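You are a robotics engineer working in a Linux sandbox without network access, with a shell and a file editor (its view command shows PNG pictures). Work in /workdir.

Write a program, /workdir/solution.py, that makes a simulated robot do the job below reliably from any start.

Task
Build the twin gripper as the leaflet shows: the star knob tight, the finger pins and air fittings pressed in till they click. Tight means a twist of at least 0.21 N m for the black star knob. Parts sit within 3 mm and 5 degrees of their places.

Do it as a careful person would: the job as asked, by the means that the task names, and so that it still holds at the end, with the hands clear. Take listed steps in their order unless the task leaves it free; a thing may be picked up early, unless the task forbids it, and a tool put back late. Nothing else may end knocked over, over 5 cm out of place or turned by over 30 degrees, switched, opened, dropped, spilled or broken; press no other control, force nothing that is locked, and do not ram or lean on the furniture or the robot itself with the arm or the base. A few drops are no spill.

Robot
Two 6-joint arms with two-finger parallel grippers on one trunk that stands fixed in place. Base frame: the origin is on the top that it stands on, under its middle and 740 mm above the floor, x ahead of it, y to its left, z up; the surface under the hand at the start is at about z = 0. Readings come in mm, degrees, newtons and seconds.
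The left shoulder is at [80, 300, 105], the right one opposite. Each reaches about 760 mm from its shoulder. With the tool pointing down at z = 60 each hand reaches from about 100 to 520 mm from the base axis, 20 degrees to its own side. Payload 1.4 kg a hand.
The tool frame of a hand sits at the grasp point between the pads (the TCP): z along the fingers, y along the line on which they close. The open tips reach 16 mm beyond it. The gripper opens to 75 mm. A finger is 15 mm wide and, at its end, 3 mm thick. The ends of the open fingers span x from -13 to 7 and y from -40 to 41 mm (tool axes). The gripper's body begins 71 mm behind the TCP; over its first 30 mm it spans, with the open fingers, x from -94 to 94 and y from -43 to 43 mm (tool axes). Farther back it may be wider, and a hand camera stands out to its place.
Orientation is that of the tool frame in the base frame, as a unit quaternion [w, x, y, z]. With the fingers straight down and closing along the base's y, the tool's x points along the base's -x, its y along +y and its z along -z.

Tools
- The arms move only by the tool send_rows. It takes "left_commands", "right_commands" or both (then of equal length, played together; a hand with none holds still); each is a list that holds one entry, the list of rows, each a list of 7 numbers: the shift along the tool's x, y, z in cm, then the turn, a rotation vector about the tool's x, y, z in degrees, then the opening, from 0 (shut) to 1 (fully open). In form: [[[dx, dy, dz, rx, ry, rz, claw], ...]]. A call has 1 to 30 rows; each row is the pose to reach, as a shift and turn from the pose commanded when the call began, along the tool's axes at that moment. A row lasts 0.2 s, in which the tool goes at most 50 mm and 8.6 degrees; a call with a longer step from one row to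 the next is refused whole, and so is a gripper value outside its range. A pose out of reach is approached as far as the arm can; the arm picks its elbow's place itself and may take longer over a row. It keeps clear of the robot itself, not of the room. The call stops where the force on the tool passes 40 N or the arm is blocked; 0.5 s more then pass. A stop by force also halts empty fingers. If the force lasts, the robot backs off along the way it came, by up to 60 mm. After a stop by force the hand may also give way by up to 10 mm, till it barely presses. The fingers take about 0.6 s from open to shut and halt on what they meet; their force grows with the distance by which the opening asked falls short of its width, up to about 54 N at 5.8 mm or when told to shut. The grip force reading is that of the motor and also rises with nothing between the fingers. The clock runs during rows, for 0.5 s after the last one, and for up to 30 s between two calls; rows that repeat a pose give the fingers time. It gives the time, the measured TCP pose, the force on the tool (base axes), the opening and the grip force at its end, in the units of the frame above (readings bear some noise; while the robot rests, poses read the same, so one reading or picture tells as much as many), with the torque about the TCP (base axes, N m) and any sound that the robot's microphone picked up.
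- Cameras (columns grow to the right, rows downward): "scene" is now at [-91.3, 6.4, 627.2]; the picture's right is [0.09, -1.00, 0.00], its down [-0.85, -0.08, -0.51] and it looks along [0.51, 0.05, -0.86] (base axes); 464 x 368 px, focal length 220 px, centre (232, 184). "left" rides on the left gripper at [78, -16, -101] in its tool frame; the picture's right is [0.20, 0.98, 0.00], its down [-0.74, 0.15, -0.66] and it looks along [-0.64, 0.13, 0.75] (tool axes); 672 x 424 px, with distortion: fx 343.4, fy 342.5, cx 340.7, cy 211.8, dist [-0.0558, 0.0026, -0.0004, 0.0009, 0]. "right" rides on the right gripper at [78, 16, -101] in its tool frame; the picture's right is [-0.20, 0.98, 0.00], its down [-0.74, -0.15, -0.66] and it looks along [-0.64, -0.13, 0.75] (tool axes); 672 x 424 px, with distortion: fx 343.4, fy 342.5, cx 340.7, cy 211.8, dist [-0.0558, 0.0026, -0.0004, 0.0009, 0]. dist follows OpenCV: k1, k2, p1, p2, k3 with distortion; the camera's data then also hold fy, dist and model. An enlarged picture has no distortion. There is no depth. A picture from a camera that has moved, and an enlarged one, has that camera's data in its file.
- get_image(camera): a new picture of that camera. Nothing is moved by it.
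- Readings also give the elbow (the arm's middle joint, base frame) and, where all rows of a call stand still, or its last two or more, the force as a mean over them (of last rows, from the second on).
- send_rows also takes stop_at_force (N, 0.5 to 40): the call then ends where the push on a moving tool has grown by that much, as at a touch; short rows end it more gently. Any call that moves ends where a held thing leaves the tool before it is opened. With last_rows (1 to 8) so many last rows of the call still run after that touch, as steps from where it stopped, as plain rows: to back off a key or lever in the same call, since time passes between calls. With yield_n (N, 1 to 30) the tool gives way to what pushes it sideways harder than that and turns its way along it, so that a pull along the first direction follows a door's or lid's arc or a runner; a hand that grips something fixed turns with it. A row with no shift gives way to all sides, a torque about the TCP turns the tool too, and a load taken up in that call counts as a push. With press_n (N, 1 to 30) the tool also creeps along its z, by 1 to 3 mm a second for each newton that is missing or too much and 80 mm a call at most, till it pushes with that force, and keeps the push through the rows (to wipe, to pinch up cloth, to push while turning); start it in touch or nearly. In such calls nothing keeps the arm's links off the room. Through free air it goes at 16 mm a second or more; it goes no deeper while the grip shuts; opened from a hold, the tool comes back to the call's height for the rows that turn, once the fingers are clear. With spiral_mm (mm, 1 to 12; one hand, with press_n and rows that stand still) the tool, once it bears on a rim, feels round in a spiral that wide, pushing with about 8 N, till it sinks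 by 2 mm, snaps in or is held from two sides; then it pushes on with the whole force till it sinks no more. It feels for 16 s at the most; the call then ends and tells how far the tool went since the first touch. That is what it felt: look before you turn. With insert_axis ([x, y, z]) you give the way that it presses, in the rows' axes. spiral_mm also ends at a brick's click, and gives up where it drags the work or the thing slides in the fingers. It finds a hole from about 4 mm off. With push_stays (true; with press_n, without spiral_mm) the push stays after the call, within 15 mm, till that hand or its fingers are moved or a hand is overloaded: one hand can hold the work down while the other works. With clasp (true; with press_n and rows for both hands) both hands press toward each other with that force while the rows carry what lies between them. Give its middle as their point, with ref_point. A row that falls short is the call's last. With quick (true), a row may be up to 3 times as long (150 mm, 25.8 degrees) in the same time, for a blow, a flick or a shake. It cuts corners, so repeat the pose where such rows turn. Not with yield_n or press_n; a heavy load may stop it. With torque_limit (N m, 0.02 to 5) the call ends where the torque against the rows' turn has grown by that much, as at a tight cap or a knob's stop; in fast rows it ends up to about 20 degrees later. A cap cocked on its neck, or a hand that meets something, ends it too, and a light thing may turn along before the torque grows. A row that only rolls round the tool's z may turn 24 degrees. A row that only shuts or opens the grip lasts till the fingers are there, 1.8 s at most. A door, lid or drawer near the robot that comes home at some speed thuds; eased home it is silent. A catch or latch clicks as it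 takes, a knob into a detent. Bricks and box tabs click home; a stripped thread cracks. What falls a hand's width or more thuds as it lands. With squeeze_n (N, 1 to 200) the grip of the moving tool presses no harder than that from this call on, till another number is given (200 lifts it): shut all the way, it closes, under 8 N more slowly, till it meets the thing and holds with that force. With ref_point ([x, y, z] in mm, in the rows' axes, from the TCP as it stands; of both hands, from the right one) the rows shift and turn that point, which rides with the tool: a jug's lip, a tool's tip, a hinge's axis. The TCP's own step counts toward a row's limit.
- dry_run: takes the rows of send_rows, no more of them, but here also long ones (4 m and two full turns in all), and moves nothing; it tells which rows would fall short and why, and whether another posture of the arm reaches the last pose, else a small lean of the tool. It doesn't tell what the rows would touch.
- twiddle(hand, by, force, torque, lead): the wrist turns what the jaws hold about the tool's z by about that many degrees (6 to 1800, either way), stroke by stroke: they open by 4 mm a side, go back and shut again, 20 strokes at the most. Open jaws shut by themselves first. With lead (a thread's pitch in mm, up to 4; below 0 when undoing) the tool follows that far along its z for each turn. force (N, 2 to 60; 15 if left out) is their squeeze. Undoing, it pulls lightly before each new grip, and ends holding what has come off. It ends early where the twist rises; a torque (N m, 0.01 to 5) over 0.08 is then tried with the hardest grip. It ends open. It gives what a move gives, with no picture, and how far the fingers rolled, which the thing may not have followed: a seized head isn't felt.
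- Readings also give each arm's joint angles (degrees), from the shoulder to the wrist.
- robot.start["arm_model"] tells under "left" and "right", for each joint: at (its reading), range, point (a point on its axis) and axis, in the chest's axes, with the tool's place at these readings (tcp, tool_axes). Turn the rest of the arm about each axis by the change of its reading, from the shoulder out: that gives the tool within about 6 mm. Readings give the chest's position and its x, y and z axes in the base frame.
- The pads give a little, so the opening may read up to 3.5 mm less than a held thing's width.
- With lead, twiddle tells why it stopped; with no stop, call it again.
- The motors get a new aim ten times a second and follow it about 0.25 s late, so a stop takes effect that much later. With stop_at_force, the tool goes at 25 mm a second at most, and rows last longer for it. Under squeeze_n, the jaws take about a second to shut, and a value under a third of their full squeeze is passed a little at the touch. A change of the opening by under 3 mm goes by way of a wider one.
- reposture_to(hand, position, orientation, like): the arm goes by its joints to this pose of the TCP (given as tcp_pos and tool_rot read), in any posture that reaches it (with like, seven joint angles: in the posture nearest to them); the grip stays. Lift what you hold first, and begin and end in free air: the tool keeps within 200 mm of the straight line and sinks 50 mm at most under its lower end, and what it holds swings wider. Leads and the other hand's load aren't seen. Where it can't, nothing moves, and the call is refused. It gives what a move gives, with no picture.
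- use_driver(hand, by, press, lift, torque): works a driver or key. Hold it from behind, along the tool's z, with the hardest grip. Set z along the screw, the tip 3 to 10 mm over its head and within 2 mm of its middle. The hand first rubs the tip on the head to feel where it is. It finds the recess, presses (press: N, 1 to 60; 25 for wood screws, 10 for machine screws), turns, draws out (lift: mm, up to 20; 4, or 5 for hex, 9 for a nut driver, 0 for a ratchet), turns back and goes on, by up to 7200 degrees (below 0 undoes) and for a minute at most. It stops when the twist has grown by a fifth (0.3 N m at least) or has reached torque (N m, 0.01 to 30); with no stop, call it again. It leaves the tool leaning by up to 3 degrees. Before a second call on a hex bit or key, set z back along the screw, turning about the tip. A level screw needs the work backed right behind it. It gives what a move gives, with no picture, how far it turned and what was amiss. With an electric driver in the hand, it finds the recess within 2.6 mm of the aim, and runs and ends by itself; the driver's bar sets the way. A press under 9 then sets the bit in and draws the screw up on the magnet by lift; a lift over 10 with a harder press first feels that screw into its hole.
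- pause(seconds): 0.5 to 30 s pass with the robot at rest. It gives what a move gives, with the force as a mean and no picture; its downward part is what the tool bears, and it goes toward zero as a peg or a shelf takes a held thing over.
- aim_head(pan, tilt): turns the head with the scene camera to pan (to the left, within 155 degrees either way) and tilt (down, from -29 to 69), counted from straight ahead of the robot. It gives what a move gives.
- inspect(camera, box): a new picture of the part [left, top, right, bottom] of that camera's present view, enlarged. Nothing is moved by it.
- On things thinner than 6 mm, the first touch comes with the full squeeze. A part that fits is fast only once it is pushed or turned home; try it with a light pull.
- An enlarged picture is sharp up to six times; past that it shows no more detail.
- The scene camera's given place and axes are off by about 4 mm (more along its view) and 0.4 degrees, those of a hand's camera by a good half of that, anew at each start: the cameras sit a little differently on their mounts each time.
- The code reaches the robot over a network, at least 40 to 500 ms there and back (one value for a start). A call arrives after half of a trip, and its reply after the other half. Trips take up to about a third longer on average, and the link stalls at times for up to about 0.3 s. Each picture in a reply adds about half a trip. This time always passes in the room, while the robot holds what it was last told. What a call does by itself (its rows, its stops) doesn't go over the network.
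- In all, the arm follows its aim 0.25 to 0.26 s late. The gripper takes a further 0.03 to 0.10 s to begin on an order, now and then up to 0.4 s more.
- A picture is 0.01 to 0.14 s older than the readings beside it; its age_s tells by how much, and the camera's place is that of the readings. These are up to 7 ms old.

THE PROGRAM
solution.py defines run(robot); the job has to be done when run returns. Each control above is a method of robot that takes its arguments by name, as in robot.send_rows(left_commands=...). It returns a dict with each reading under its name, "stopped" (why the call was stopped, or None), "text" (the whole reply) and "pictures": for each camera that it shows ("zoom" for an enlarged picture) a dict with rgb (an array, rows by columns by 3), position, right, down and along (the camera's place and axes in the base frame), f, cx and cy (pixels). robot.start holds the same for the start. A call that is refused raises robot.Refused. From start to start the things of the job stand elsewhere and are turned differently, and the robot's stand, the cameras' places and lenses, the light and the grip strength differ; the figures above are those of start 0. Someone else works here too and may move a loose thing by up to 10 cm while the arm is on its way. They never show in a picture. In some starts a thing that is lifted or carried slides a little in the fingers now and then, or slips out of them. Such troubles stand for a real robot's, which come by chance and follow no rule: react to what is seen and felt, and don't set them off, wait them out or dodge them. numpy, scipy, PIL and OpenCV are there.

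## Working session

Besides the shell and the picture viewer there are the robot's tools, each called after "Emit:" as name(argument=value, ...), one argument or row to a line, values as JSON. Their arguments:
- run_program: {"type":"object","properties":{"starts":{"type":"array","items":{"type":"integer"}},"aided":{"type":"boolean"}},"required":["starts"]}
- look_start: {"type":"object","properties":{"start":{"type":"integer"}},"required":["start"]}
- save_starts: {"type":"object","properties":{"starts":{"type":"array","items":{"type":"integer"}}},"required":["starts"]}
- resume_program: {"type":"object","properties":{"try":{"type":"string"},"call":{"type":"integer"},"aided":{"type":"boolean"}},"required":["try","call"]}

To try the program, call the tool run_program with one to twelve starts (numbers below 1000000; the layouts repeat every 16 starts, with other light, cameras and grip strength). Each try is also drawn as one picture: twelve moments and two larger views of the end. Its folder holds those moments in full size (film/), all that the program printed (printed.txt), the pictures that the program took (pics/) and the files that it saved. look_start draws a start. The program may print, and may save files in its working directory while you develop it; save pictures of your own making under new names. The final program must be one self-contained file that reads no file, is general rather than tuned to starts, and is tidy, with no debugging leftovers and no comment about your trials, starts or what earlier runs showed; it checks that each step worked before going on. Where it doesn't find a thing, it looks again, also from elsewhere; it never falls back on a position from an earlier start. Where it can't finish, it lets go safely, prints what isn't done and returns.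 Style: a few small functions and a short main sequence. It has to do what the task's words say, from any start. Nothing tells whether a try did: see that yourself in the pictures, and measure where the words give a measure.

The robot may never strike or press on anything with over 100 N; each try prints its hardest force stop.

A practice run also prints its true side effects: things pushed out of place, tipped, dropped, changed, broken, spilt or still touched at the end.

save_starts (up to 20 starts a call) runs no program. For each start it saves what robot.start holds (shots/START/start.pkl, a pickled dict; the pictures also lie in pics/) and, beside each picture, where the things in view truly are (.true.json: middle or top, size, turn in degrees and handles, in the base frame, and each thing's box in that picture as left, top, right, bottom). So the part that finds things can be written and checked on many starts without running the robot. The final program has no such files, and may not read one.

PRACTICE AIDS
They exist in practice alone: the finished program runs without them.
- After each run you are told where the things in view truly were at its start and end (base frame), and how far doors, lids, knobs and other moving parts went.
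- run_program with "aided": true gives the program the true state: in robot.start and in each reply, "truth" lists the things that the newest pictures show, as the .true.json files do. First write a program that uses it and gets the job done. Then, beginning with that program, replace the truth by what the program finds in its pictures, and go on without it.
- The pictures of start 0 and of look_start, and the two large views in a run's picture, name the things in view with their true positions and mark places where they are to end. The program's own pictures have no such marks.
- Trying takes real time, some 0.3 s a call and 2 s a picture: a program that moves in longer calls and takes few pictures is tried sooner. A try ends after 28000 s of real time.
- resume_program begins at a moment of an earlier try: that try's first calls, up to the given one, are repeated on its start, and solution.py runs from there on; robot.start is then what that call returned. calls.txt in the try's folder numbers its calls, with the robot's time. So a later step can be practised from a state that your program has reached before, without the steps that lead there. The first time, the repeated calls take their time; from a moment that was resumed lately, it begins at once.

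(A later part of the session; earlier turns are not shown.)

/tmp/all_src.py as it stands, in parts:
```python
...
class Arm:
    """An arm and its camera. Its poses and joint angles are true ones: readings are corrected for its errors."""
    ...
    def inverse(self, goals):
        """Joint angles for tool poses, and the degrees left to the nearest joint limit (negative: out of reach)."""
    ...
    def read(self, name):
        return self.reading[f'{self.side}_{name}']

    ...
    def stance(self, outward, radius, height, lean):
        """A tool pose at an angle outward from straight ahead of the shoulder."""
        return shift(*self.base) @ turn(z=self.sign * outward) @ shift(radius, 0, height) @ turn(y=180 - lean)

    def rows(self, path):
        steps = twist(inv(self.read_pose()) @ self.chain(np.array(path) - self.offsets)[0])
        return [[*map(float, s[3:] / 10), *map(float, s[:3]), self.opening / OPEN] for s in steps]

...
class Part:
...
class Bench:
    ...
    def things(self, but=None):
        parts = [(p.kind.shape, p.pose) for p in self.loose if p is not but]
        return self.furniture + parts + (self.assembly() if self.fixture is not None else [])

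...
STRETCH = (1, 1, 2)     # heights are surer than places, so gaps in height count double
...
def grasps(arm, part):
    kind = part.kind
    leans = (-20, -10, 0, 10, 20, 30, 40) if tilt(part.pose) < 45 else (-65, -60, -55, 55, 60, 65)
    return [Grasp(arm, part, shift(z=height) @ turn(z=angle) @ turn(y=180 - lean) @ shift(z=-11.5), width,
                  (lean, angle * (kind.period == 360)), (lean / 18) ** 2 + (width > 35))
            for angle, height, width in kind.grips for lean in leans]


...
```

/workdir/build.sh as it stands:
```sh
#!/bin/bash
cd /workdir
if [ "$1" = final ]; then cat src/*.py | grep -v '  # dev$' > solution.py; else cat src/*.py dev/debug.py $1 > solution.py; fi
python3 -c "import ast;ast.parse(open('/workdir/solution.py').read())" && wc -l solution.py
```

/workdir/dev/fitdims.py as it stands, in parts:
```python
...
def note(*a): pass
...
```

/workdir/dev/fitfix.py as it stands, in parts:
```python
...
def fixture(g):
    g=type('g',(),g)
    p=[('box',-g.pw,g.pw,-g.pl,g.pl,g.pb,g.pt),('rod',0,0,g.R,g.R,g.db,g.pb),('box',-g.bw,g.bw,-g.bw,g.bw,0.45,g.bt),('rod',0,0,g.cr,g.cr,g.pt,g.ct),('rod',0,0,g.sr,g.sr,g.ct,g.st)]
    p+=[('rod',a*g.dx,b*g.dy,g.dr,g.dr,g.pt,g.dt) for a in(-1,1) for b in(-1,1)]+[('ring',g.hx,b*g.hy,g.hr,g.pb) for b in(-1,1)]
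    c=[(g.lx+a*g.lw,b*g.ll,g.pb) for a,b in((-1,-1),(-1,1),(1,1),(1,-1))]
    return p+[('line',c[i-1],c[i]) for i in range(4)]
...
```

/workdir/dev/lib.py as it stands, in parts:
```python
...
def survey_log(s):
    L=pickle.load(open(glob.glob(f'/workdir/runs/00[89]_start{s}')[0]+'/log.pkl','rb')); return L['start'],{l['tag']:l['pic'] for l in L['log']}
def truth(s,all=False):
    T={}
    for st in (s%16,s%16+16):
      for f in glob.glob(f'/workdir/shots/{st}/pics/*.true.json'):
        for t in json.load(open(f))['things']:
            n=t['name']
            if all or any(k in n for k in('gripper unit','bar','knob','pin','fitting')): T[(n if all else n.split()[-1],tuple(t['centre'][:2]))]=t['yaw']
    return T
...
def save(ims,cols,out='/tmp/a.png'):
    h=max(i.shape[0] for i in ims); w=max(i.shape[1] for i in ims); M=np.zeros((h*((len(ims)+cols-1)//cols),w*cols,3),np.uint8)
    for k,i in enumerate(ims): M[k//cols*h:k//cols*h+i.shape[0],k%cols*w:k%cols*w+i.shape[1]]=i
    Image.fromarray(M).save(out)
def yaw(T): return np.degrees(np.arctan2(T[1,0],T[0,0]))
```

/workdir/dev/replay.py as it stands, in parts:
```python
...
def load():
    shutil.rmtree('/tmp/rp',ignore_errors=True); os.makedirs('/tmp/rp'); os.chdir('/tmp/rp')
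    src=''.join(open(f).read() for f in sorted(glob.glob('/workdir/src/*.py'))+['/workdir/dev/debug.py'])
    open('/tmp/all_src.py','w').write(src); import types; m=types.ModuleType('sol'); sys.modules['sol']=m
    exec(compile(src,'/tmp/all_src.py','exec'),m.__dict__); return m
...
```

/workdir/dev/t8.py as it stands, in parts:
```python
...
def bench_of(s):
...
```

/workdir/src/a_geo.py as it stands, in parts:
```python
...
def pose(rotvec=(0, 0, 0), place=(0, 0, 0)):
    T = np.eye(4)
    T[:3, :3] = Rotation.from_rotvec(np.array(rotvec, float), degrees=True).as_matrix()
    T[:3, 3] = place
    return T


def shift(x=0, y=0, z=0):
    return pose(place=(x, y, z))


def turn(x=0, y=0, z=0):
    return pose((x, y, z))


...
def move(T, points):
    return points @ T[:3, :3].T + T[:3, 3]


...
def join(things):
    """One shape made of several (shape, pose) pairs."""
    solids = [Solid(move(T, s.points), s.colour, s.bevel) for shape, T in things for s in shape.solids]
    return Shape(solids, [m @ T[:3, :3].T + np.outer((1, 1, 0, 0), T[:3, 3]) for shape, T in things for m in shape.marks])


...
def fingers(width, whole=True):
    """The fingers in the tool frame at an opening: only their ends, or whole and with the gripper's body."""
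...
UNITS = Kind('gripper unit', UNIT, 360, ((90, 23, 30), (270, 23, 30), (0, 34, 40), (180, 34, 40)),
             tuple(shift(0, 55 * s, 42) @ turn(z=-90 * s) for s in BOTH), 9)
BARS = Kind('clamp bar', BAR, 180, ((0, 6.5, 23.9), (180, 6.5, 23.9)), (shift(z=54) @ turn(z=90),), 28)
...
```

View /tmp/a.png

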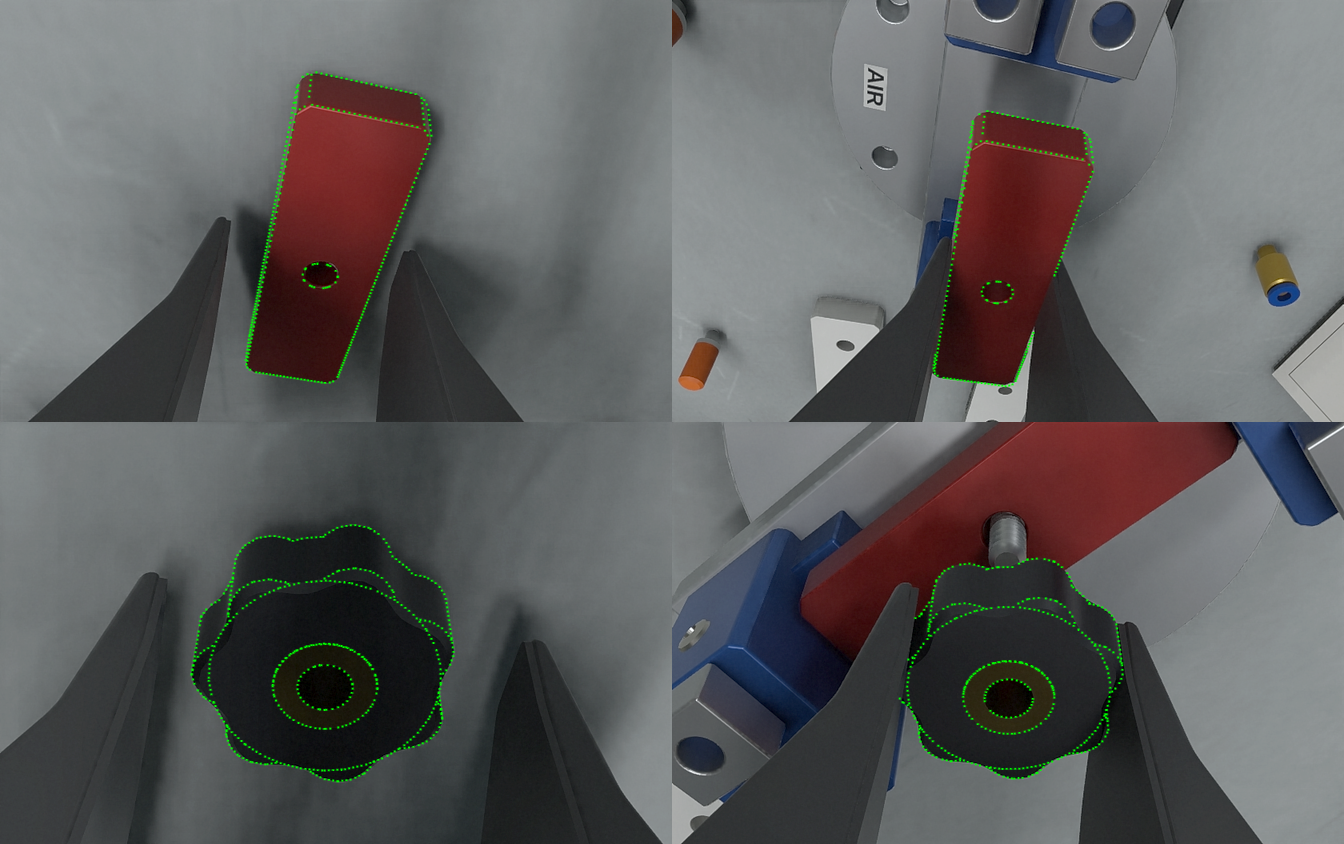

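```bash
cd /workdir && cat dev/t8.py; cat dev/n.sh; python3 - <<'E'
exec(open('/workdir/dev/lib.py').read())
for s in range(16):
    print(s,' '.join(f'{k[0]}({k[1][0]:.0f},{k[1][1]:.0f})' for k,v in sorted(truth(s).items())))
E
```

```text
exec(open('/workdir/dev/lib.py').read())
import sys
def note(*a): pass
FX=pickle.load(open('/workdir/dev/fix16.pkl','rb'))
def bench_of(s):
    st,P=survey_log(s); F=FX[s]
    class R: start=st
    b=Bench(R); b.fixture=shift(F[0,3],F[1,3])
    V=lambda p,bl=():View(p,shift(z=-F[2,3])@camera_pose(p),bl)
    q,LF=scan(V(P['all']),LEAFLET,[shift(x,y)@turn(z=a) for x in(370,430,490) for y in range(-200,300,50) for a in(-6,0,6)],12)
    b.furniture+=[(LEAFLET,LF),(HOLDERS[0],b.fixture@shift(40,-205)),(HOLDERS[1],b.fixture@shift(-55,-185))]
    b.update([V(P[f't{i}'],b.things()) for i in range(6)])
    return b
if __name__=='__main__':
  for s in map(int,sys.argv[1:]):
    b=bench_of(s); o=[]; t=time.time()
    for k in KINDS:
        while b.free_seats(k):
            seats=b.free_seats(k); seat=max(seats,key=lambda i:k.seats[i][0,3]); SC=seat_costs(b,k,seat); best=[]
            for p in [p for p in b.loose if p.kind is k]:
                O=pick_options(b,p); g=min(O,key=lambda g:g.cost+SC.get((g.arm,g.style),np.inf),default=None)
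                best.append((g.cost+SC.get((g.arm,g.style),np.inf) if g else np.inf,g,p,min([g.cost for g in O],default=np.inf)))
            if not best: o.append('MISSING'); b.built[k,seat]=Part(k,b.fixture@k.seats[seat]); continue
            c,g,p,pc=min(best,key=lambda x:x[0]); b.loose.remove(p); b.built[k,seat]=Part(k,b.fixture@k.seats[seat])
            o.append(f"{k.name.split()[-1][:3]} {g.arm.side[0]}{g.style[0]}:{c:.1f}" if c<np.inf else f"{k.name.split()[-1][:3]} RELAY({p.middle[0]:.0f},{p.middle[1]:.0f} {pc:.1f},{min(SC.values()):.1f})")
    print(s,' | '.join(o),round(time.time()-t))
#!/bin/bash
# n.sh RUN from to : compact notes
awk -v a=${2:-0} -v b=${3:-99999} '$1+0>=a && $1+0<=b && $1 ~ /^[0-9]+$/' /workdir/runs/$1/notes.txt | grep -v -E "${4:- shot | settle | loose | travel | dry }" | sed -e 's/; the commanded pose is now the measured one//g' -e 's/  */ /g' -e 's/since the first touch//; s/send_rows //' | cut -c1-${5:-230}
0 bar(389,-52) fitting(169,23) fitting(206,138) knob(409,53) pin(155,-224) pin(185,84) pin(244,148) unit(186,198) unit(265,334)
1 bar(332,530) knob(233,288) unit(262,345) unit(324,212)
2 bar(256,237) fitting(380,-140) fitting(389,-56) knob(210,158) pin(137,-89) pin(190,104) pin(256,-241) pin(283,-316) unit(396,69)
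3 bar(404,201) knob(162,48) pin(191,-275) unit(261,222) unit(422,-29)
4 bar(403,-105) fitting(68,-90) fitting(184,32) knob(98,33) pin(103,-148) pin(150,-23) pin(353,-183) pin(431,48) unit(274,149) unit(302,74)
5 bar(364,195) fitting(433,99) knob(61,142) pin(146,-118) pin(167,66) pin(379,-108) pin(448,-158) unit(226,355) unit(246,184)
6 bar(313,217) knob(417,239) pin(401,90) unit(156,-7) unit(392,9)
7 bar(103,113) knob(44,-81) pin(382,-117) pin(397,-155) unit(157,-109) unit(378,201)
8 bar(196,-94) knob(117,9) pin(222,-184) pin(357,-162) unit(190,160) unit(300,256)
9 bar(264,187) fitting(289,-74) knob(265,388) pin(80,41) pin(232,-75) pin(236,114) pin(344,117) unit(421,74) unit(456,323)
10 bar(359,307) fitting(375,165) knob(456,180) pin(380,201) pin(464,-165) unit(97,91) unit(321,469)
11 bar(175,248) knob(268,361) pin(391,-165) unit(126,132) unit(336,317)
12 bar(124,171) fitting(273,229) fitting(372,-139) pin(131,-182) pin(346,-25) pin(412,-197) pin(421,-73) unit(250,363) unit(371,209)
13 bar(200,-116) knob(59,107) pin(447,-92) unit(228,102) unit(309,142)
14 bar(374,191) fitting(401,-254) knob(122,-34) pin(212,-132) pin(441,-337) unit(109,146) unit(310,96)
15 bar(405,187) fitting(145,-178) knob(161,205) pin(298,-290) pin(307,-346) pin(386,-180) pin(441,-78) unit(129,51) unit(262,156)
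```

```bash
cd /workdir && (OMP_NUM_THREADS=1 python3 dev/t8.py 0 1 2 3 4 5 6 7 > /tmp/o1 2>&1 & OMP_NUM_THREADS=1 python3 dev/t8.py 8 9 10 11 12 13 14 15 > /tmp/o2 2>&1; wait; cat /tmp/o1 /tmp/o2)
```

```text
0 uni l0:1.6 | uni l0:2.8 | bar r10:1.7 | kno l0:1.3 | pin l10:0.7 | pin l30:3.1 | pin r40:6.6 | pin r40:7.6 | fit l-10:2.3 | fit l-10:2.9 24
1 uni l0:0.8 | uni l0:2.6 | MISSING | kno l0:5.6 | pin l10:0.6 | pin l0:0.6 | pin l20:3.7 | pin r40:6.9 | fit r-10:2.5 | fit r20:3.8 26
2 uni l10:1.9 | uni l0:3.4 | bar l10:2.5 | kno l0:3.6 | pin l10:0.6 | pin l0:0.7 | pin r-10:2.2 | pin r-20:3.4 | fit r-10:2.4 | fit r-10:2.7 18
3 uni r10:1.9 | uni l0:0.7 | bar l10:0.9 | kno l0:0.6 | pin r10:0.6 | pin r-20:3.6 | pin r30:5.0 | pin r30:6.7 | fit r-10:2.0 | fit l-10:2.1 21
4 uni r20:1.6 | uni l0:0.9 | bar r0:2.9 | kno r0:0.6 | pin r10:0.5 | pin l10:0.7 | pin r20:2.3 | pin r-10:2.7 | fit r-10:2.1 | fit l-10:2.2 15
5 uni l0:2.0 | uni l0:1.7 | bar l10:1.6 | kno l0:2.0 | pin l10:0.6 | pin l10:0.6 | pin r20:2.5 | pin r-20:3.7 | fit l-10:2.8 | fit r-10:3.1 18
6 uni r10:0.8 | uni l10:0.7 | bar l0:0.8 | kno l0:0.6 | pin l10:0.7 | pin l10:0.6 | pin r-10:2.1 | pin r30:4.3 | fit r-10:2.2 | fit l-10:2.4 20
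7 uni r-10:1.2 | uni l10:1.4 | bar r0:1.4 | kno r0:1.6 | pin r10:0.5 | pin r10:0.7 | pin r20:2.3 | pin r0:2.4 | fit l30:4.3 | fit r-20:4.5 16
8 uni l0:1.5 | uni l0:0.7 | bar RELAY(190,-96 inf,0.2) | kno l0:0.4 | pin r10:0.5 | pin r10:0.9 | pin r-10:1.9 | pin l30:5.2 | fit r-10:2.3 | fit r30:5.3 26
9 uni l10:2.7 | uni l10:0.7 | bar l0:1.3 | kno l0:0.5 | pin r10:0.6 | pin l10:0.5 | pin r-10:2.7 | pin l-20:3.5 | fit r-10:2.9 | fit r30:5.3 25
10 uni l0:0.5 | uni l0:3.5 | bar l0:0.9 | kno l0:1.0 | pin l10:0.5 | pin l10:0.7 | pin r20:2.7 | pin l30:4.4 | fit l-10:2.3 | fit l-10:3.9 22
11 uni l-10:1.1 | uni l0:0.2 | MISSING | kno l0:0.8 | pin l10:0.6 | pin l10:0.8 | pin l20:2.3 | pin l30:4.2 | fit r-10:3.1 | fit l30:9.6 16
12 uni l0:0.5 | uni l-10:2.1 | bar r20:1.7 | MISSING | pin l20:1.5 | pin l20:1.5 | pin r20:2.8 | pin l10:5.7 | fit r-10:2.5 | fit l30:7.2 15
13 uni r10:1.0 | uni l0:0.7 | bar l10:1.7 | kno r0:1.2 | pin r10:0.5 | pin r10:0.8 | pin r10:2.4 | pin l30:4.2 | fit r-10:2.5 | fit r-10:4.0 23
14 uni r10:1.1 | uni l10:1.3 | bar l20:1.8 | kno r0:0.3 | pin r10:0.5 | pin r10:0.7 | pin r-10:5.0 | pin l-20:4.7 | fit l-10:3.1 | fit r-10:2.7 20
15 uni r0:0.8 | uni l0:0.5 | bar l10:1.0 | kno l0:2.7 | pin r10:0.6 | pin r20:1.5 | pin r-10:2.2 | pin r20:2.9 | fit l-10:2.9 | fit r-10:2.8 14
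```

```bash
cd /workdir && cat > /tmp/t.py <<'E'
__name__='x'; exec(open('/workdir/dev/t8.py').read())
b=bench_of(8); print(b.fixture[:3,3]); 
for p in b.loose: print(p.kind.name,p.middle,yaw(p.pose))
for i in (0,1):
    p=[p for p in b.loose if p.kind is UNITS][0]; b.loose.remove(p); b.built[UNITS,i]=Part(UNITS,b.fixture@UNITS.seats[i])
bar=[p for p in b.loose if p.kind is BARS][0]
for arm in b.arms:
    print(np.degrees(arm.limits).T)
    for g in grasps(arm,bar):
        T=bar.pose@g.tool; q,m=arm.inverse([T,shift(z=57)@T])
        if m.min()<0: continue
        pts=move(T,fingers(37).skin)
        ds=[cKDTree(move(U,s.skin)*STRETCH).query(pts*STRETCH)[0].min() for s,U in b.things(bar)]
        k=np.argmin(ds); print(arm.side,g.style,m,'gap %.1f'%ds[k],b.things(bar)[k][1][:3,3],'low',pts[:,2].min())
E
python3 /tmp/t.py
```

```text
[222.92  19.46   0.  ]
gripper unit [181.84 158.83  25.73] 25.650843090651165
gripper unit [290.65 255.33  25.26] -164.412048148177
clamp bar [190.11 -95.78   4.68] 138.10158896950324
star knob [110.2    8.51  10.35] 39.35462319936128
finger pin [240.04 116.97  18.13] -0.8560603057447107
finger pin [ 352.68 -162.65   18.43] -0.23078718905693696
finger pin [ 98.55 102.7   18.32] 0.33315273582288046
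finger pin [ 216.71 -185.42   18.21] -0.7488538048621437
air fitting [351.05 -72.64  15.03] -0.09133604998570487
air fitting [272.3  -66.82  14.99] 6.753562972683777
[[-148.  -88.    2.  -88.    2. -118.]
 [ 173.  118.  175.   88.  178.  118.]]
left (0, 0) [19.67  7.06] gap 2.0 [222.92 -35.54  42.  ] low 2.633045698000096
left (10, 0) [34.12 22.13] gap 0.6 [222.92 -35.54  42.  ] low 1.6881015627265032
left (20, 0) [47.88 35.89] gap 1.5 [222.92 -35.54  42.  ] low 0.858368355376026
left (30, 0) [61.65 49.35] gap 1.0 [222.92 -35.54  42.  ] low 0.17378436250062457
left (40, 0) [56.36 63.22] gap 0.7 [109.78   8.16   0.35] low -0.3448496776924088
[[-148.  -88.    2.  -88.    2. -118.]
 [ 173.  118.  175.   88.  178.  118.]]
right (-20, 0) [33.03 19.75] gap 0.9 [222.92 -35.54  42.  ] low 0.779791269673165
right (-10, 0) [36.1  22.48] gap 0.5 [222.92 -35.54  42.  ] low 1.648254152473939
right (0, 0) [38.11 24.28] gap 1.3 [222.92 -35.54  42.  ] low 2.633138706594597
right (10, 0) [39.02 25.08] gap 0.9 [222.92 -35.54  42.  ] low 1.6839590376568783
right (20, 0) [33.1  24.71] gap 0.8 [ 167.92 -165.54    0.  ] low 0.8548434280821624
right (30, 0) [24.85 22.94] gap 1.5 [ 167.92 -165.54    0.  ] low 0.17098413611464558
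right (40, 0) [15.3 15.3] gap 1.3 [ 262.92 -185.54    0.  ] low -0.34684011970874273
right (-20, 0) [39.43 25.22] gap 1.7 [ 167.92 -165.54    0.  ] low 0.7760915433994526
right (-10, 0) [36.44 25.14] gap 1.7 [ 167.92 -165.54    0.  ] low 1.643928436234388
right (0, 0) [29.11 24.02] gap 2.0 [222.92 -35.54  42.  ] low 2.633045698000096
right (10, 0) [21.46 21.46] gap 0.6 [222.92 -35.54  42.  ] low 1.6881015627265032
right (20, 0) [13.28 13.28] gap 1.5 [222.92 -35.54  42.  ] low 0.858368355376026
right (30, 0) [4.4 4.4] gap 1.0 [222.92 -35.54  42.  ] low 0.17378436250062457
```

Emit:
look_start(
  start=8,
)

```text
time_s: 0.0
left_tcp_pos: [396.3, 296.5, 134.7]
left_tool_rot: [-0.016, 0.0, 1.0, -0.002]
left_wrist_force: [-0.1, 0.1, -0.5]
left_torque: [-0.02, 0.01, -0.02]
left_grip_width: 75.0
left_finger_force: 0.0
left_joint angles: [0.4, 26.5, 0.0, 70.0, 85.4, 89.8, 0.4]
left_elbow: [198.0, 299.1, 340.9]
right_tcp_pos: [397.7, -297.0, 117.7]
right_tool_rot: [-0.019, 0.001, 1.0, 0.001]
right_wrist_force: [-0.5, -0.6, -1.1]
right_torque: [-0.01, 0.03, 0.03]
right_grip_width: 75.0
right_finger_force: 0.1
right_joint angles: [0.3, 26.7, 0.0, 73.5, 81.9, 89.8, 0.5]
right_elbow: [198.9, -299.0, 341.1]
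chest position: [0.1, 0.2, 105.0]
chest axes: [[1.0, 0.0, 0.0], [0.0, 1.0, 0.0], [0.0, 0.0, 1.0]]
head pan, tilt: [18.6, 68.8]
pictures: runs/020_start8/pics/000_scene.png, runs/020_start8/pics/000_right.png, runs/020_start8/pics/000_left.png
```

```bash
cd /workdir && python3 - <<'E'
exec(open('/workdir/dev/lib.py').read())
ims=[]
for s,t in ((8,'t0'),(8,'t1'),(12,'t2'),(1,'t5')):
    st,P=survey_log(s); print(list(P)); ims.append(cv2.resize((255*(P[t]['rgb']/255)**.8).astype(np.uint8),None,fx=1.4,fy=1.4))
save(ims,2)
E
```

```text
['all', 't0', 't1', 't2', 't3', 't4', 't5']
['all', 't0', 't1', 't2', 't3', 't4', 't5']
['all', 't0', 't1', 't2', 't3', 't4', 't5']
['all', 't0', 't1', 't2', 't3', 't4', 't5']
```

View /tmp/a.png

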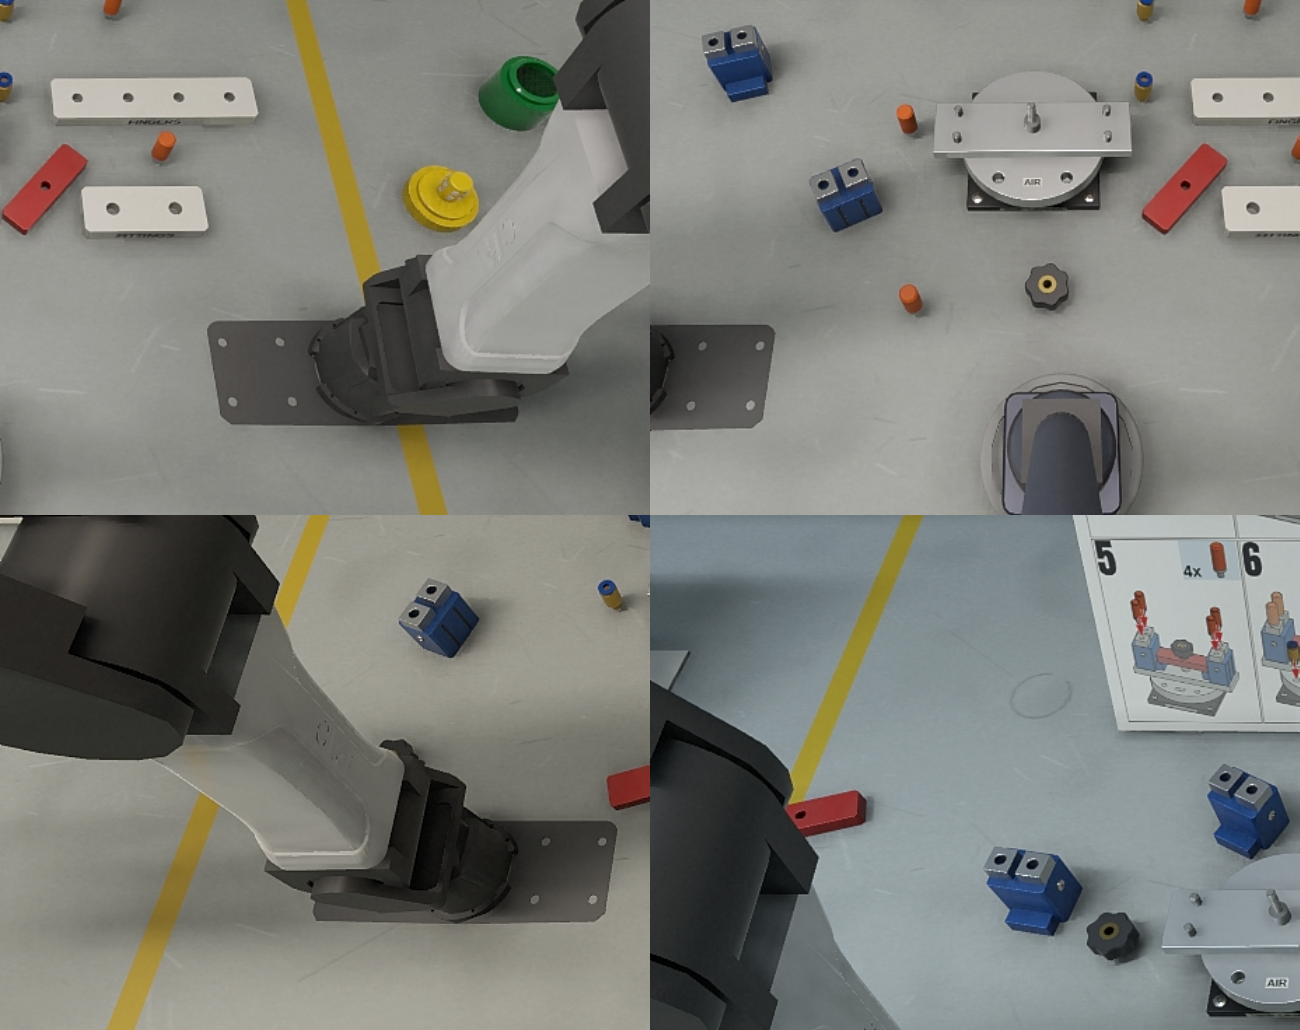

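```bash
cd /workdir && cat > dev/x_dry.py <<'E'
def _run(robot):
    arm = Arm(robot, 'left')
    for place in ((135, 367, 0),):
      for side in (0, -15, 15):
        for lean in (-50, -40, -30, -20, -10, 0, 15):
            line = ''
            for a in range(0, 360, 15):
                T = shift(*place) @ shift(z=10) @ turn(z=a) @ turn(x=side) @ turn(y=180 - lean) @ shift(z=-11.5)
                q, m = arm.inverse([arm.stance(0, 260, 190, 20), shift(z=50) @ T, T])
                if m[2] < 1: line += '    .'; continue
                text = robot.dry_run(left_commands=[arm.rows(q)])['text']
                note(side, lean, a, np.degrees(q[2]), text[:600])
                line += ' %3.0f%s' % (np.degrees(q[2, 2]), '+' if 'every row' in text else '-' if '3 (' in text else '~')
            print('%3d %3d' % (side, lean), line)
E
./build.sh dev/x_dry.py
```

```text
1244 solution.py
```

Emit:
run_program(
  starts=[12],
)

```text
start 12: the program ran to its end; ended at 49 s after 433 calls; force stops 0; side effects: none; picture: runs/021_start12/film.png
truly, at the start (base frame, mm): blue gripper unit middle [371.0, 209.0, 25.0], turned 83.0 degrees; blue gripper unit middle [250.0, 363.0, 25.0], turned 69.0 degrees; red clamp bar middle [124.0, 171.0, 6.0], turned 106.0 degrees; orange finger pin middle [412.0, -197.0, 19.0], turned -123.0 degrees; orange finger pin middle [421.0, -73.0, 19.0], turned 2.0 degrees; brass air fitting middle [372.0, -139.0, 15.0], turned -156.0 degrees; green lens middle [320.0, -375.0, 19.0], turned -90.0 degrees; yellow lamp unit middle [235.0, -290.0, 19.0], turned -90.0 degrees; red lamp unit middle [325.0, -460.0, 19.0], turned -90.0 degrees; white top cap middle [225.0, -375.0, 9.0], turned -90.0 degrees; leaflet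 middle [570.0, 137.0, 133.0], turned -87.0 degrees; leaflet middle [549.0, -580.0, 133.0], turned -90.0 degrees; scrap tray middle [235.0, 680.0, 14.0], turned -90.0 degrees
truly, at the end (base frame, mm): blue gripper unit middle [371.0, 209.0, 25.0], turned 83.0 degrees; blue gripper unit middle [250.0, 363.0, 25.0], turned 69.0 degrees; red clamp bar middle [124.0, 171.0, 6.0], turned 106.0 degrees; orange finger pin middle [412.0, -197.0, 19.0], turned -123.0 degrees; orange finger pin middle [421.0, -73.0, 19.0], turned 2.0 degrees; brass air fitting middle [372.0, -139.0, 15.0], turned -156.0 degrees; green lens middle [320.0, -375.0, 19.0], turned -90.0 degrees; yellow lamp unit middle [235.0, -290.0, 19.0], turned -90.0 degrees; red lamp unit middle [325.0, -460.0, 19.0], turned -90.0 degrees; white top cap middle [225.0, -375.0, 9.0], turned -90.0 degrees; leaflet middle [570.0, 137.0, 133.0], turned -87.0 degrees; leaflet middle [549.0, -580.0, 133.0], turned -90.0 degrees; scrap tray middle [235.0, 680.0, 14.0], turned -90.0 degrees
  . 171- 169- 165- 160- 155- 149- 144- 139+ 135+
  0 -30  136- 134- 132- 132+ 133- 135- 137- 140- 144- 149- 154- 158- 163- 166-    .    . 168- 165- 161- 156- 152- 147- 143~ 139-
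  0 -20  141- 139- 138- 138- 138- 140- 142- 144- 148- 151- 155- 158- 161- 164-    .    . 164- 163- 160- 157- 153- 150- 146- 143-
  0 -10  145- 144- 143- 143- 143- 144- 146- 148- 150- 153- 155- 157- 159- 161-    .    .    . 160- 158- 156- 154- 151- 149- 147-
  0   0  149- 149- 148- 148- 148- 149- 150- 151- 152- 153- 154- 156- 156-    .    .    .    .    . 156- 155- 154- 153- 151- 150-
  0  15  155- 155- 155- 155- 155- 155- 155- 154- 153- 153- 152-    .    .    .    .    .    .    .    .    . 152- 153- 154- 154-
-15 -50  124~ 122~ 121~ 122+ 123- 126- 129- 134- 139- 145- 151- 157-    .    . 170- 169- 166- 160- 154- 148- 142- 137+ 132+ 128~
-15 -40  128+ 127+ 126+ 127+ 128- 131- 135- 139- 144- 150- 155- 161-    .    . 171- 170- 166- 161- 155- 150- 144- 139+ 135+ 131+
-15 -30  132+ 131+ 131+ 132+ 134- 136- 140- 144- 149- 154- 159- 163-    .    . 170- 168- 165- 160- 155- 150- 146- 141- 138+ 135+
-15 -20  136+ 136+ 136- 137- 139- 142- 145- 149- 153- 157- 160- 163- 165-    .    . 164- 162- 158- 154- 150- 147- 143- 140+ 138+
-15 -10  140+ 140- 141- 142- 144- 147- 150- 153- 156- 159- 161- 162- 163-    .    .    . 158- 156- 153- 150- 147- 144- 142- 141+
-15   0  144+ 145- 146- 148- 150- 152- 154- 156- 158- 160- 160- 160-    .    .    .    .    . 152- 150- 148- 146- 145- 144- 144-
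-15  15  149- 151- 153- 155- 157- 158- 159- 160- 160- 159-    .    .    .    .    .    .    .    .    . 145- 145- 145- 146- 147-
 15 -50  128+ 124+ 122~ 121~ 122- 123- 126- 129- 134- 139- 145- 151- 157-    .    . 170- 169- 166- 161- 155- 149- 143- 137- 132-
 15 -40  133- 130+ 127+ 126+ 126- 127- 129- 132- 137- 141- 147- 152- 158- 163-    . 171- 171- 168- 164- 159- 153- 147- 142- 137-
 15 -30  138- 135- 133+ 131+ 131- 132- 133- 136- 139- 143- 148- 153- 158- 162-    .    . 170- 168- 165- 161- 157- 152- 147- 142-
 15 -20  144- 140- 138- 137+ 136- 136- 137- 139- 141- 144- 148- 152- 156- 160- 163- 165-    . 166- 165- 162- 159- 155- 151- 147-
 15 -10  149- 146- 144- 142- 141- 140- 141- 142- 143- 145- 148- 151- 154- 157- 160-    .    .    . 163- 162- 160- 158- 155- 152-
 15   0  153- 151- 149- 147- 145- 144- 144- 144- 145- 146- 147- 149- 151- 153-    .    .    .    .    . 161- 160- 159- 157- 155-
 15  15  159- 158- 156- 154- 152- 150- 148- 147- 146- 145- 145- 145-    .    .    .    .    .    .    .    . 158- 159- 160- 160-
```

```bash
cd /workdir && cat runs/021_start12/printed.txt | head -4; grep -E '^ +[0-9]+ 0 (-40|-30|0) (0|45|330) ' runs/021_start12/notes.txt | cut -c1-520; python3 - <<'E'
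exec(open('/workdir/dev/lib.py').read())
st,P=survey_log(12)
class R: start=st
a=Arm(R,'left'); print(a.points,a.axes,np.degrees(a.zero),a.tool,a.base)
E
```

```text
  0 -50  126+ 124+ 122~ 122+ 123- 125- 128- 132- 137- 142- 148- 155- 160-    . 169- 170- 168- 164- 158- 152- 146- 140~ 135+ 130+
  0 -40  131+ 129+ 127+ 127+ 128- 130- 132- 136- 141- 146- 151- 157- 162-    .    . 171- 169- 165- 160- 155- 149- 144- 139+ 135+
  0 -30  136- 134- 132- 132+ 133- 135- 137- 140- 144- 149- 154- 158- 163- 166-    .    . 168- 165- 161- 156- 152- 147- 143~ 139-
  0 -20  141- 139- 138- 138- 138- 140- 142- 144- 148- 151- 155- 158- 161- 164-    .    . 164- 163- 160- 157- 153- 150- 146- 143-
  24 0 -40 0 [-16.72  18.26 131.14  69.39 100.66 -12.96] every row is in reach
  27 0 -40 45 [-43.7   21.29 126.91  71.8   89.16   1.  ] every row is in reach
  44 0 -40 330 [  1.98  12.36 138.81  65.36 107.57 -22.18] every row is in reach
  46 0 -30 0 [-18.35   7.28 135.91  65.53  99.06 -16.02] left hand would fall short: row 3 (row 3: the arm would meet the robot's body; short by 19.0 mm and 0.0 degrees; no clear posture reaches the last pose from here; it does with the tool turned by [-13.0, 0.0, 8.0] degrees about the base axes)
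  49 0 -30 45 [-43.58  10.55 132.19  67.25  89.29   1.23] every row is in reach
  66 0 -30 330 [ -1.08   0.74 142.64  62.93 104.96 -27.56] left hand would fall short: row 2 (row 2: the arm would meet the robot's body; short by 5.0 mm and 1.0 degrees; another posture of the arm reaches the last pose)
 111 0 0 0 [-29.39 -27.99 149.41  58.58  90.   -29.39] left hand would fall short: row 2, 3 (row 2: the arm would meet the robot's body; short by 32.0 mm and 3.0 degrees; no clear posture reaches the last pose from here; it does with the tool turned by [-15.0, 0.0, 0.0] degrees about the base axes)
 114 0 0 45 [-42.77 -25.66 148.24  57.42  90.     2.24] left hand would fall short: row 2, 3 (row 2: the arm would meet the robot's body; short by 25.0 mm and 5.0 degrees; no clear posture reaches the last pose from here; it does with the tool turned by [-21.0, 21.0, 0.0] degrees about the base axes)
 128 0 0 330 [-21.72 -32.5  151.44  61.06  90.   -51.71] left hand would fall short: row 2, 3 (row 2: the arm would meet the robot's body; short by 27.0 mm and 4.0 degrees; no clear posture reaches the last pose from here; it does with the tool turned by [-26.0, 15.0, 0.0] degrees about the base axes)
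[[ 60.1 300.   64.3]
 [ 80.1 299.8 105.2]
 [194.6 299.1 343.1]
 [446.8 297.4 349.9]
 [484.6 297.2 275. ]
 [444.3 297.2 240.6]] [[ 0.    0.   -1.  ]
 [ 0.01  1.    0.  ]
 [ 0.01  1.    0.  ]
 [ 0.01  1.    0.  ]
 [ 1.   -0.01 -0.02]
 [ 0.02  0.01  1.  ]] [ 0.38 25.71 76.52 79.05 89.67  0.43] [[ -1.    -0.    -0.02 397.4 ]
 [ -0.     1.    -0.01 296.5 ]
 [  0.02  -0.01  -1.   110.6 ]
 [  0.     0.     0.     1.  ]] [ 60.1 300.    0. ]
```

```bash
cd /workdir && cat runs/01[4-9]*/notes.txt | grep '  >' | sed -e 's/.*send_rows //' -e "s/ F \[.*//" | sed -E 's/-?[0-9]+(\.[0-9]+)?/N/g' | sort | uniq -c | sort -rn | cut -c1-420 | head -30; python3 - <<'E'
import pickle
t=pickle.load(open('/workdir/runs/017_start27/tape.pkl','rb'))
r=[x for x in t if x[0]=='send_rows' and 'snap' in x[2]['text']][0][2]
print({k:v for k,v in r.items() if k not in('pictures','text')})
E
```

```text
     90 {'torque_limit': N} []
     27 {'press_n': N, 'spiral_mm': N} ['the left tool went since the first touch: [N, N, N]']
     11 {'press_n': N, 'spiral_mm': N} ['the right tool went since the first touch: [N, N, N]']
      8 {'press_n': N, 'torque_limit': N} []
      6   N   > pause {'seconds': N} []
      5 {'press_n': N, 'spiral_mm': N} ['the right tool went since the first touch: [N, N, N]', 'heard: snap', 'stopped in row N (right hand): it sank and bears again, or is held from two sides; the commanded pose is now the measured one']
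      5 {'press_n': N, 'spiral_mm': N} ['the left tool went since the first touch: [N, N, N]', 'heard: snap', 'stopped in row N (left hand): it sank and bears again, or is held from two sides; the commanded pose is now the measured one']
      2 {'torque_limit': N} ['stopped in row N (left hand): the torque grew by the amount asked; the commanded pose is now the measured one']
      2  N   > twiddle {'hand': 'left', 'by': N, 'force': N, 'torque': N, 'lead': N} ['fingers rolled: N', 'strokes: N']
      1 {} ['stopped in row N (left hand): the held thing left the tool; the commanded pose is now the measured one']
      1 {} ["left hand out of reach, approached as far as the arm can: row N (row N: the arm would meet the robot's body; short by N mm and N degrees)"]
      1 {'press_n': N, 'spiral_mm': N} ['the left tool went since the first touch: [N, N, N]', 'stopped in row N (left hand): it sank and bears again, or is held from two sides; the commanded pose is now the measured one']
      1  N   > twiddle {'hand': 'left', 'by': N, 'force': N, 'torque': N, 'lead': N} ['stopped: the force on the tool changed by as much as was asked; the commanded pose is now the measured one', 'fingers rolled: N', 'strokes: N']
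{'stopped': 'stopped in row 2 (right hand): it sank and bears again, or is held from two sides; the commanded pose is now the measured one', 'time_s': 555.2, 'left_tcp_pos': [251.1, 425.5, 188.0], 'left_tool_rot': [0.146, -0.252, 0.956, 0.043], 'left_wrist_force': [0.5, 0.7, 0.4], 'left_mean force': [0.27, -0.11, 0.14], 'left_torque': [-0.01, 0.01, 0.02], 'left_grip_width': 38.4, 'left_finger_force': 0.0, 'left_joint angles': [-33.1, -14.1, 0.0, 101.9, 74.7, 89.4, -3.4], 'left_elbow': [23.1, 276.0, 361.1], 'right_tcp_pos': [286.4, 119.4, 123.9], 'right_tool_rot': [0.184, -0.5, 0.838, 0.115], 'right_wrist_force': [0.2, 0.2, -1.8], 'right_mean force': [0.19, -0.25, 8.17], 'right_torque': [-0.02, 0.01, 0.01], 'right_grip_width': 11.7, 'right_finger_force': 49.7, 'right_joint angles': [61.4, 33.3, 0.0, 62.6, 59.0, 89.4, 0.0], 'right_elbow': [139.1, -155.0, 326.0], "right joints allow a turn about the tool's z of": [120.0, -120.0], 'the right tool went since the first touch': [-0.5, -0.9, -6.3], 'chest position': [0.0, 0.1, 104.9], 'chest axes': [[1.0, 0.0001, 0.0], [-0.0001, 1.0, 0.0], [0.0, 0.0, 1.0]], 'head pan, tilt': [-0.1, 60.0], 'heard': 'snap', 'stopped in row 2 (right hand)': 'it sank and bears again, or is held from two sides; the commanded pose is now the measured one'}
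```

```bash
cd /workdir && for r in runs/017_start2[4-7] runs/014_start5; do echo $r; grep -E "PLAN|pressed|> send_rows \{'press_n': 25" $r/notes.txt | sed -e 's/; the commanded pose is now the measured one//g' -e 's/  */ /g' -e "s/send_rows {'press_n': 25, 'spiral_mm': 3}//" | grep -A2 -E "PLAN (finger|air)" | grep -v '^--' | cut -c1-260 | head -9; done
```

```text
runs/017_start24
runs/017_start25
runs/017_start26
runs/017_start27
 255 PLAN finger pin 2 right (20, 0) 1.62 [ 392.57 -162.76 18.69]
 284 >  ['the right tool went since the first touch: [-0.5, -0.9, -6.3]', 'heard: snap', 'stopped in row 2 (right hand): it sank and bears again, or is held from two sides'] F [0.2, 0.2, -1.8] w 11.70 t 555.20
 284 pressed [ 1.16 -2.47 0.09 -0.78 -1.07 -0.11]
 287 PLAN finger pin 3 left (20, 0) 1.58 [447.94 -27.99 18.37]
 311 >  ['the left tool went since the first touch: [-1.4, 0.5, -5.6]', 'heard: snap', 'stopped in row 2 (left hand): it sank and bears again, or is held from two sides'] F [-1.0, 0.3, 0.2] w 11.70 t 597.30
 311 pressed [-2.16 -2.68 0.11 0.88 -0.38 -0.48]
 314 PLAN finger pin 0 left (20, 0) 2.50 [268.84 -20.55 18.59]
 340 >  ['the left tool went since the first touch: [-0.9, 0.9, -6.0]', 'heard: snap', 'stopped in row 2 (left hand): it sank and bears again, or is held from two sides'] F [0.3, -0.2, -3.7] w 11.70 t 634.20
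 340 pressed [-3.58 -1.05 -0.24 -0.59 -0.67 0.38]
runs/014_start5
 181 PLAN finger pin 2 right (10, 0) 0.79 [ 449.09 -157.54 18.57]
 206 >  ['the right tool went since the first touch: [-0.9, -1.3, -5.7]', 'heard: snap', 'stopped in row 2 (right hand): it sank and bears again, or is held from two sides'] F [0.5, -0.5, 0.8] w 11.50 t 611.90
 206 pressed [ 1.35 -2.11 0.12 -1.38 -1.25 0.91]
 210 PLAN finger pin 3 right (20, 0) 1.67 [ 377.32 -113.24 19.44]
 238 >  ['the right tool went since the first touch: [-1.0, -1.5, -5.4]', 'heard: snap', 'stopped in row 2 (right hand): it sank and bears again, or is held from two sides'] F [0.0, 1.0, -1.1] w 11.50 t 662.50
 238 pressed [ 1.6 -2.16 0.18 -2.45 0.1 0.28]
 242 PLAN finger pin 0 right (-10, 0) 2.34 [ 147.91 -119.61 18.83]
 273 >  ['the right tool went since the first touch: [-1.4, -1.6, -5.4]', 'heard: snap', 'stopped in row 2 (right hand): it sank and bears again, or is held from two sides'] F [0.3, 0.6, -0.7] w 11.50 t 717.20
 273 pressed [-2.18 0.27 0.2 -2.61 0.97 1.89]
```

```bash
cd /workdir && grep -l "held thing left" runs/*/notes.txt; f=$(grep -l "held thing left" runs/*/notes.txt | head -1); grep -B12 -A2 "held thing left" $f | grep -v -E "shot|settle|loose" | cut -c1-220
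```

```text
runs/017_start26/notes.txt
 101   > send_rows {'press_n': 10, 'spiral_mm': 3} ['the left tool went since the first touch: [-0.4, -0.4, -0.1]'] F [-1.3, -0.1, 6.9] w 39.60 t 221.10
 101 pressed [ 0.28 -0.05 -0.38  1.59 -0.04 -0.33]
 104 sight gripper unit 0.84 0.93 [ 0.47  0.22  0.03 -0.35 -0.51  0.18]
 104 placed True [ 0.47  0.22  0.03 -0.35 -0.51  0.18]
 104 PLAN clamp bar 0 left (0, 0) 0.97 [357.15 305.54   4.83]
 105 travel left [357.17 305.67  75.  ] 2 -1.66
 106   > send_rows {} ['stopped in row 9 (left hand): the held thing left the tool; the commanded pose is now the measured one'] F [0.0, 0.6, 0.4] w 36.80 t 228.60
 106 Traceback (most recent call last):
  File "solution.py", line 1218, in run
--
       ~~~~^^^^^^^^^^^^^^
  File "solution.py", line 1004, in pick
    travel(arm, bench, shift(z=max(20, 75 - planned[2, 3])) @ planned)
    ~~~~~~^^^^^^^^^^^^^^^^^^^^^^^^^^^^^^^^^^^^^^^^^^^^^^^^^^^^^^^^^^^^
  File "solution.py", line 740, in travel
    arm.follow(corners[1:])
    ~~~~~~~~~~^^^^^^^^^^^^^
  File "solution.py", line 585, in follow
    self.send(self.rows(part))
    ~~~~~~~~~^^^^^^^^^^^^^^^^^
  File "solution.py", line 555, in send
    raise Trouble(f"the {self.side} arm was held up ({self.reading['stopped'] or 'out of reach'})")
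<run_path>.Trouble: the left arm was held up (stopped in row 9 (left hand): the held thing left the tool; the commanded pose is now the measured one)

 106 END 228.60 312.77
```

```bash
cd /workdir && grep -E "TAP|EYE" runs/018_start16/notes.txt | sed -e 's/  */ /g' | cut -c1-200; cat dev/x_knob2.py | head -60
```

```text
 24 EYE [ 15.8 110.69 114.93] tool [116.93 115.94 -20.5 -1.07 3.35 45.66]
 35 TAP 0 read [-0.82 0.06 10.24] vis [-1.09 -0.25 10.16] then [ 0.21 -0.32 10.06] [ 0.21 -0.32 9.96] [ 0.39 0.03 10. ] Fz 3.60
 44 TAP 1 read [ 0.78 1.04 12.06] vis [-0.03 -0.35 12.11] then [ 0.78 0.9 10.16] [1. 1.19 9.95] [0.79 0.9 9.86] Fz 3.80
 55 TAP 2 read [-0.79 1.28 11.86] vis [-1.37 0.79 11.92] then [ 0.56 0.54 11.5 ] [-0.04 1.15 9.37] [0.52 1.93 8.87] Fz -0.30
 64 TAP 3 read [-1.23 0.79 11.59] vis [-1.33 1. 11.47] then [-0. -0.34 11.83] [ 0.55 -1.57 12.27] [ 0.35 -1.73 10.08] Fz 1.90
 76 TAP 4 read [-1.22 -0.76 11.59] vis [-1.31 -0.78 11.89] then [ 0.17 -2.73 10.83] [ 0.49 -2.1 10.12] [ 0.56 -2.02 10.25] Fz 2.30
 86 TAP 5 read [-0.13 -1.72 11.8 ] vis [-0.96 -2.61 11.86] then [-0.63 -1.23 10.09] [-0.68 -1.42 10.02] [-0.39 -1.02 9.92] Fz 3.50
 94 TAP 6 read [ 1. -1.36 11.08] vis [-0.12 -2.66 11.09] then [ 1.47 -1.57 10.89] [ 1.48 -1.95 10. ] [ 1.86 -1.5 10.02] Fz 2.40
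 101 TAP 7 read [ 1.65 -0.33 12.07] vis [ 0.71 -1.75 11.91] then [ 2.91 -1.02 11.88] [ 2.53 -0.85 10.09] [ 2.53 -0.87 10.09] Fz 3.30
 113 TAP 8 read [ 0.67 1.18 10.81] vis [-0.35 -0.34 10.77] then [ 2.14 0.65 10.59] [ 2.04 0.32 10.29] [ 1.94 0.15 10.18] Fz 2.40
 121 TAP 9 read [-2.21 1.52 11.51] vis [-2.63 1.21 11.35] then [-2.05 2. 10.3 ] [-2.3 1.58 10.33] [-1.8 2.41 10.12] Fz 3.70
 133 TAP 10 read [-3.11 -0.34 10.92] vis [-4. -0.9 11.71] then [-2.64 -1.53 10.25] [-2.38 -1.32 10.05] [-2.47 -1.45 10.06] Fz 2.10
 144 TAP 11 read [-1.22 -2.43 11.29] vis [-1.54 -3.01 11.55] then [-0.54 -2.91 10.41] [-0.24 -2.5 10. ] [-0.74 -3.18 10.03] Fz 3.60
 156 TAP 12 read [ 0.86 -2.11 10.28] vis [ 0.08 -3. 10.5 ] then [ 0.92 -2.03 10.18] [ 0.92 -2.1 10.09] [ 0.83 -2.06 10.02] Fz 3.50
 166 TAP 13 read [ 2.26 -1.78 11.74] vis [ 1.82 -2.8 11.81] then [ 1.39 -2.35 10.25] [ 2.27 -1.69 10.35] [ 2.37 -1.59 10.15] Fz 5.00
 174 TAP 14 read [ 2.69 0.58 11.32] vis [ 1.76 -0.93 11.33] then [ 3.33 0.19 11.43] [ 3.72 0.06 10.13] [ 2.9 -1.12 10.57] Fz 0.50
 182 TAP 15 read [ 1. 2.04 11.22] vis [-0. 0.41 11.14] then [1.68 1.63 9.73] [0.88 2.91 8.38] [1.87 3.26 5.57] Fz -2.30
 194 TAP 16 read [-0.25 2.33 12.06] vis [-0.53 1.95 12.02] then [ 1.15 3.02 11.47] [0.09 2.37 8.76] [0.48 2.53 6.47] Fz -0.60
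def go(bench, seen, seat, side, index):
    arm = bench.arms[side == 'right']; knob = arm.load; arm.reading = arm.robot.start; arm.opening = 0; arm.load = None
    knob.pose = shift(*(arm.pose() @ shift(z=11.5))[:3, 3]) @ shift(z=-10)
    note('start', arm.read('grip_width'), np.degrees(arm.joints()), knob.pose[:3, 3])
    axis = shift(*knob.pose[:3, 3])
    def roll(angle, step, **opt):
        now = arm.pose()
        n = int(abs(angle) / step) + 1
        q, m = arm.inverse([axis @ turn(z=-a) @ inv(axis) @ now for a in np.linspace(0, angle, n + 1)[1:]])
        for part in np.array_split(q, -(-n // 30)):
            arm.send(arm.rows(part), **opt)
            if arm.reading['stopped']: break
        note('roll', angle, 'went %.1f' % -rotvec(arm.pose() @ inv(now))[2], 'Mz', arm.read('torque')[2], 'F', arm.read('wrist_force'), 'w', arm.read('grip_width'), 'j6 %.1f' % np.degrees(arm.joints()[5]))
    def see(wide=False):
        view = hand_view(arm, bench, move(knob.pose, KNOB.corners), knob)
        T, found = track([view], KNOB, knob.pose, (2, 2, 10, 3, 3, 3), 5, None, [(0, 0, a) for a in range(-24, 25, 8)])
        knob.put(T); note('    knob yaw %.1f in hand %.1f' % (rotvec(knob.pose)[2] % (360 / 7), rotvec(inv(view.tool @ turn(y=180)) @ knob.pose)[2] % (360 / 7)), found)
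    def regrip():
        arm.set_opening(38); roll(-154, 8); see()
        yaw = rotvec(arm.pose() @ turn(y=180))[2]
        arm.settle(shift(*knob.pose[:3, 3]) @ shift(z=10) @ turn(z=yaw) @ turn(y=180) @ shift(z=-11.5), 1, (0, 0, 11.5), 4)
        arm.set_opening(0); see()
    roll(50, 5, torque_limit=3); see()
    regrip()
    for k in range(30):
        roll(8, 2, torque_limit=4); see()
        if np.degrees(arm.joints()[5]) < -100: regrip()
        if 'heard' in arm.reading or abs(arm.read('torque')[2]) > 2.5: break
    arm.set_opening(38)
    lift(arm, 25)
```

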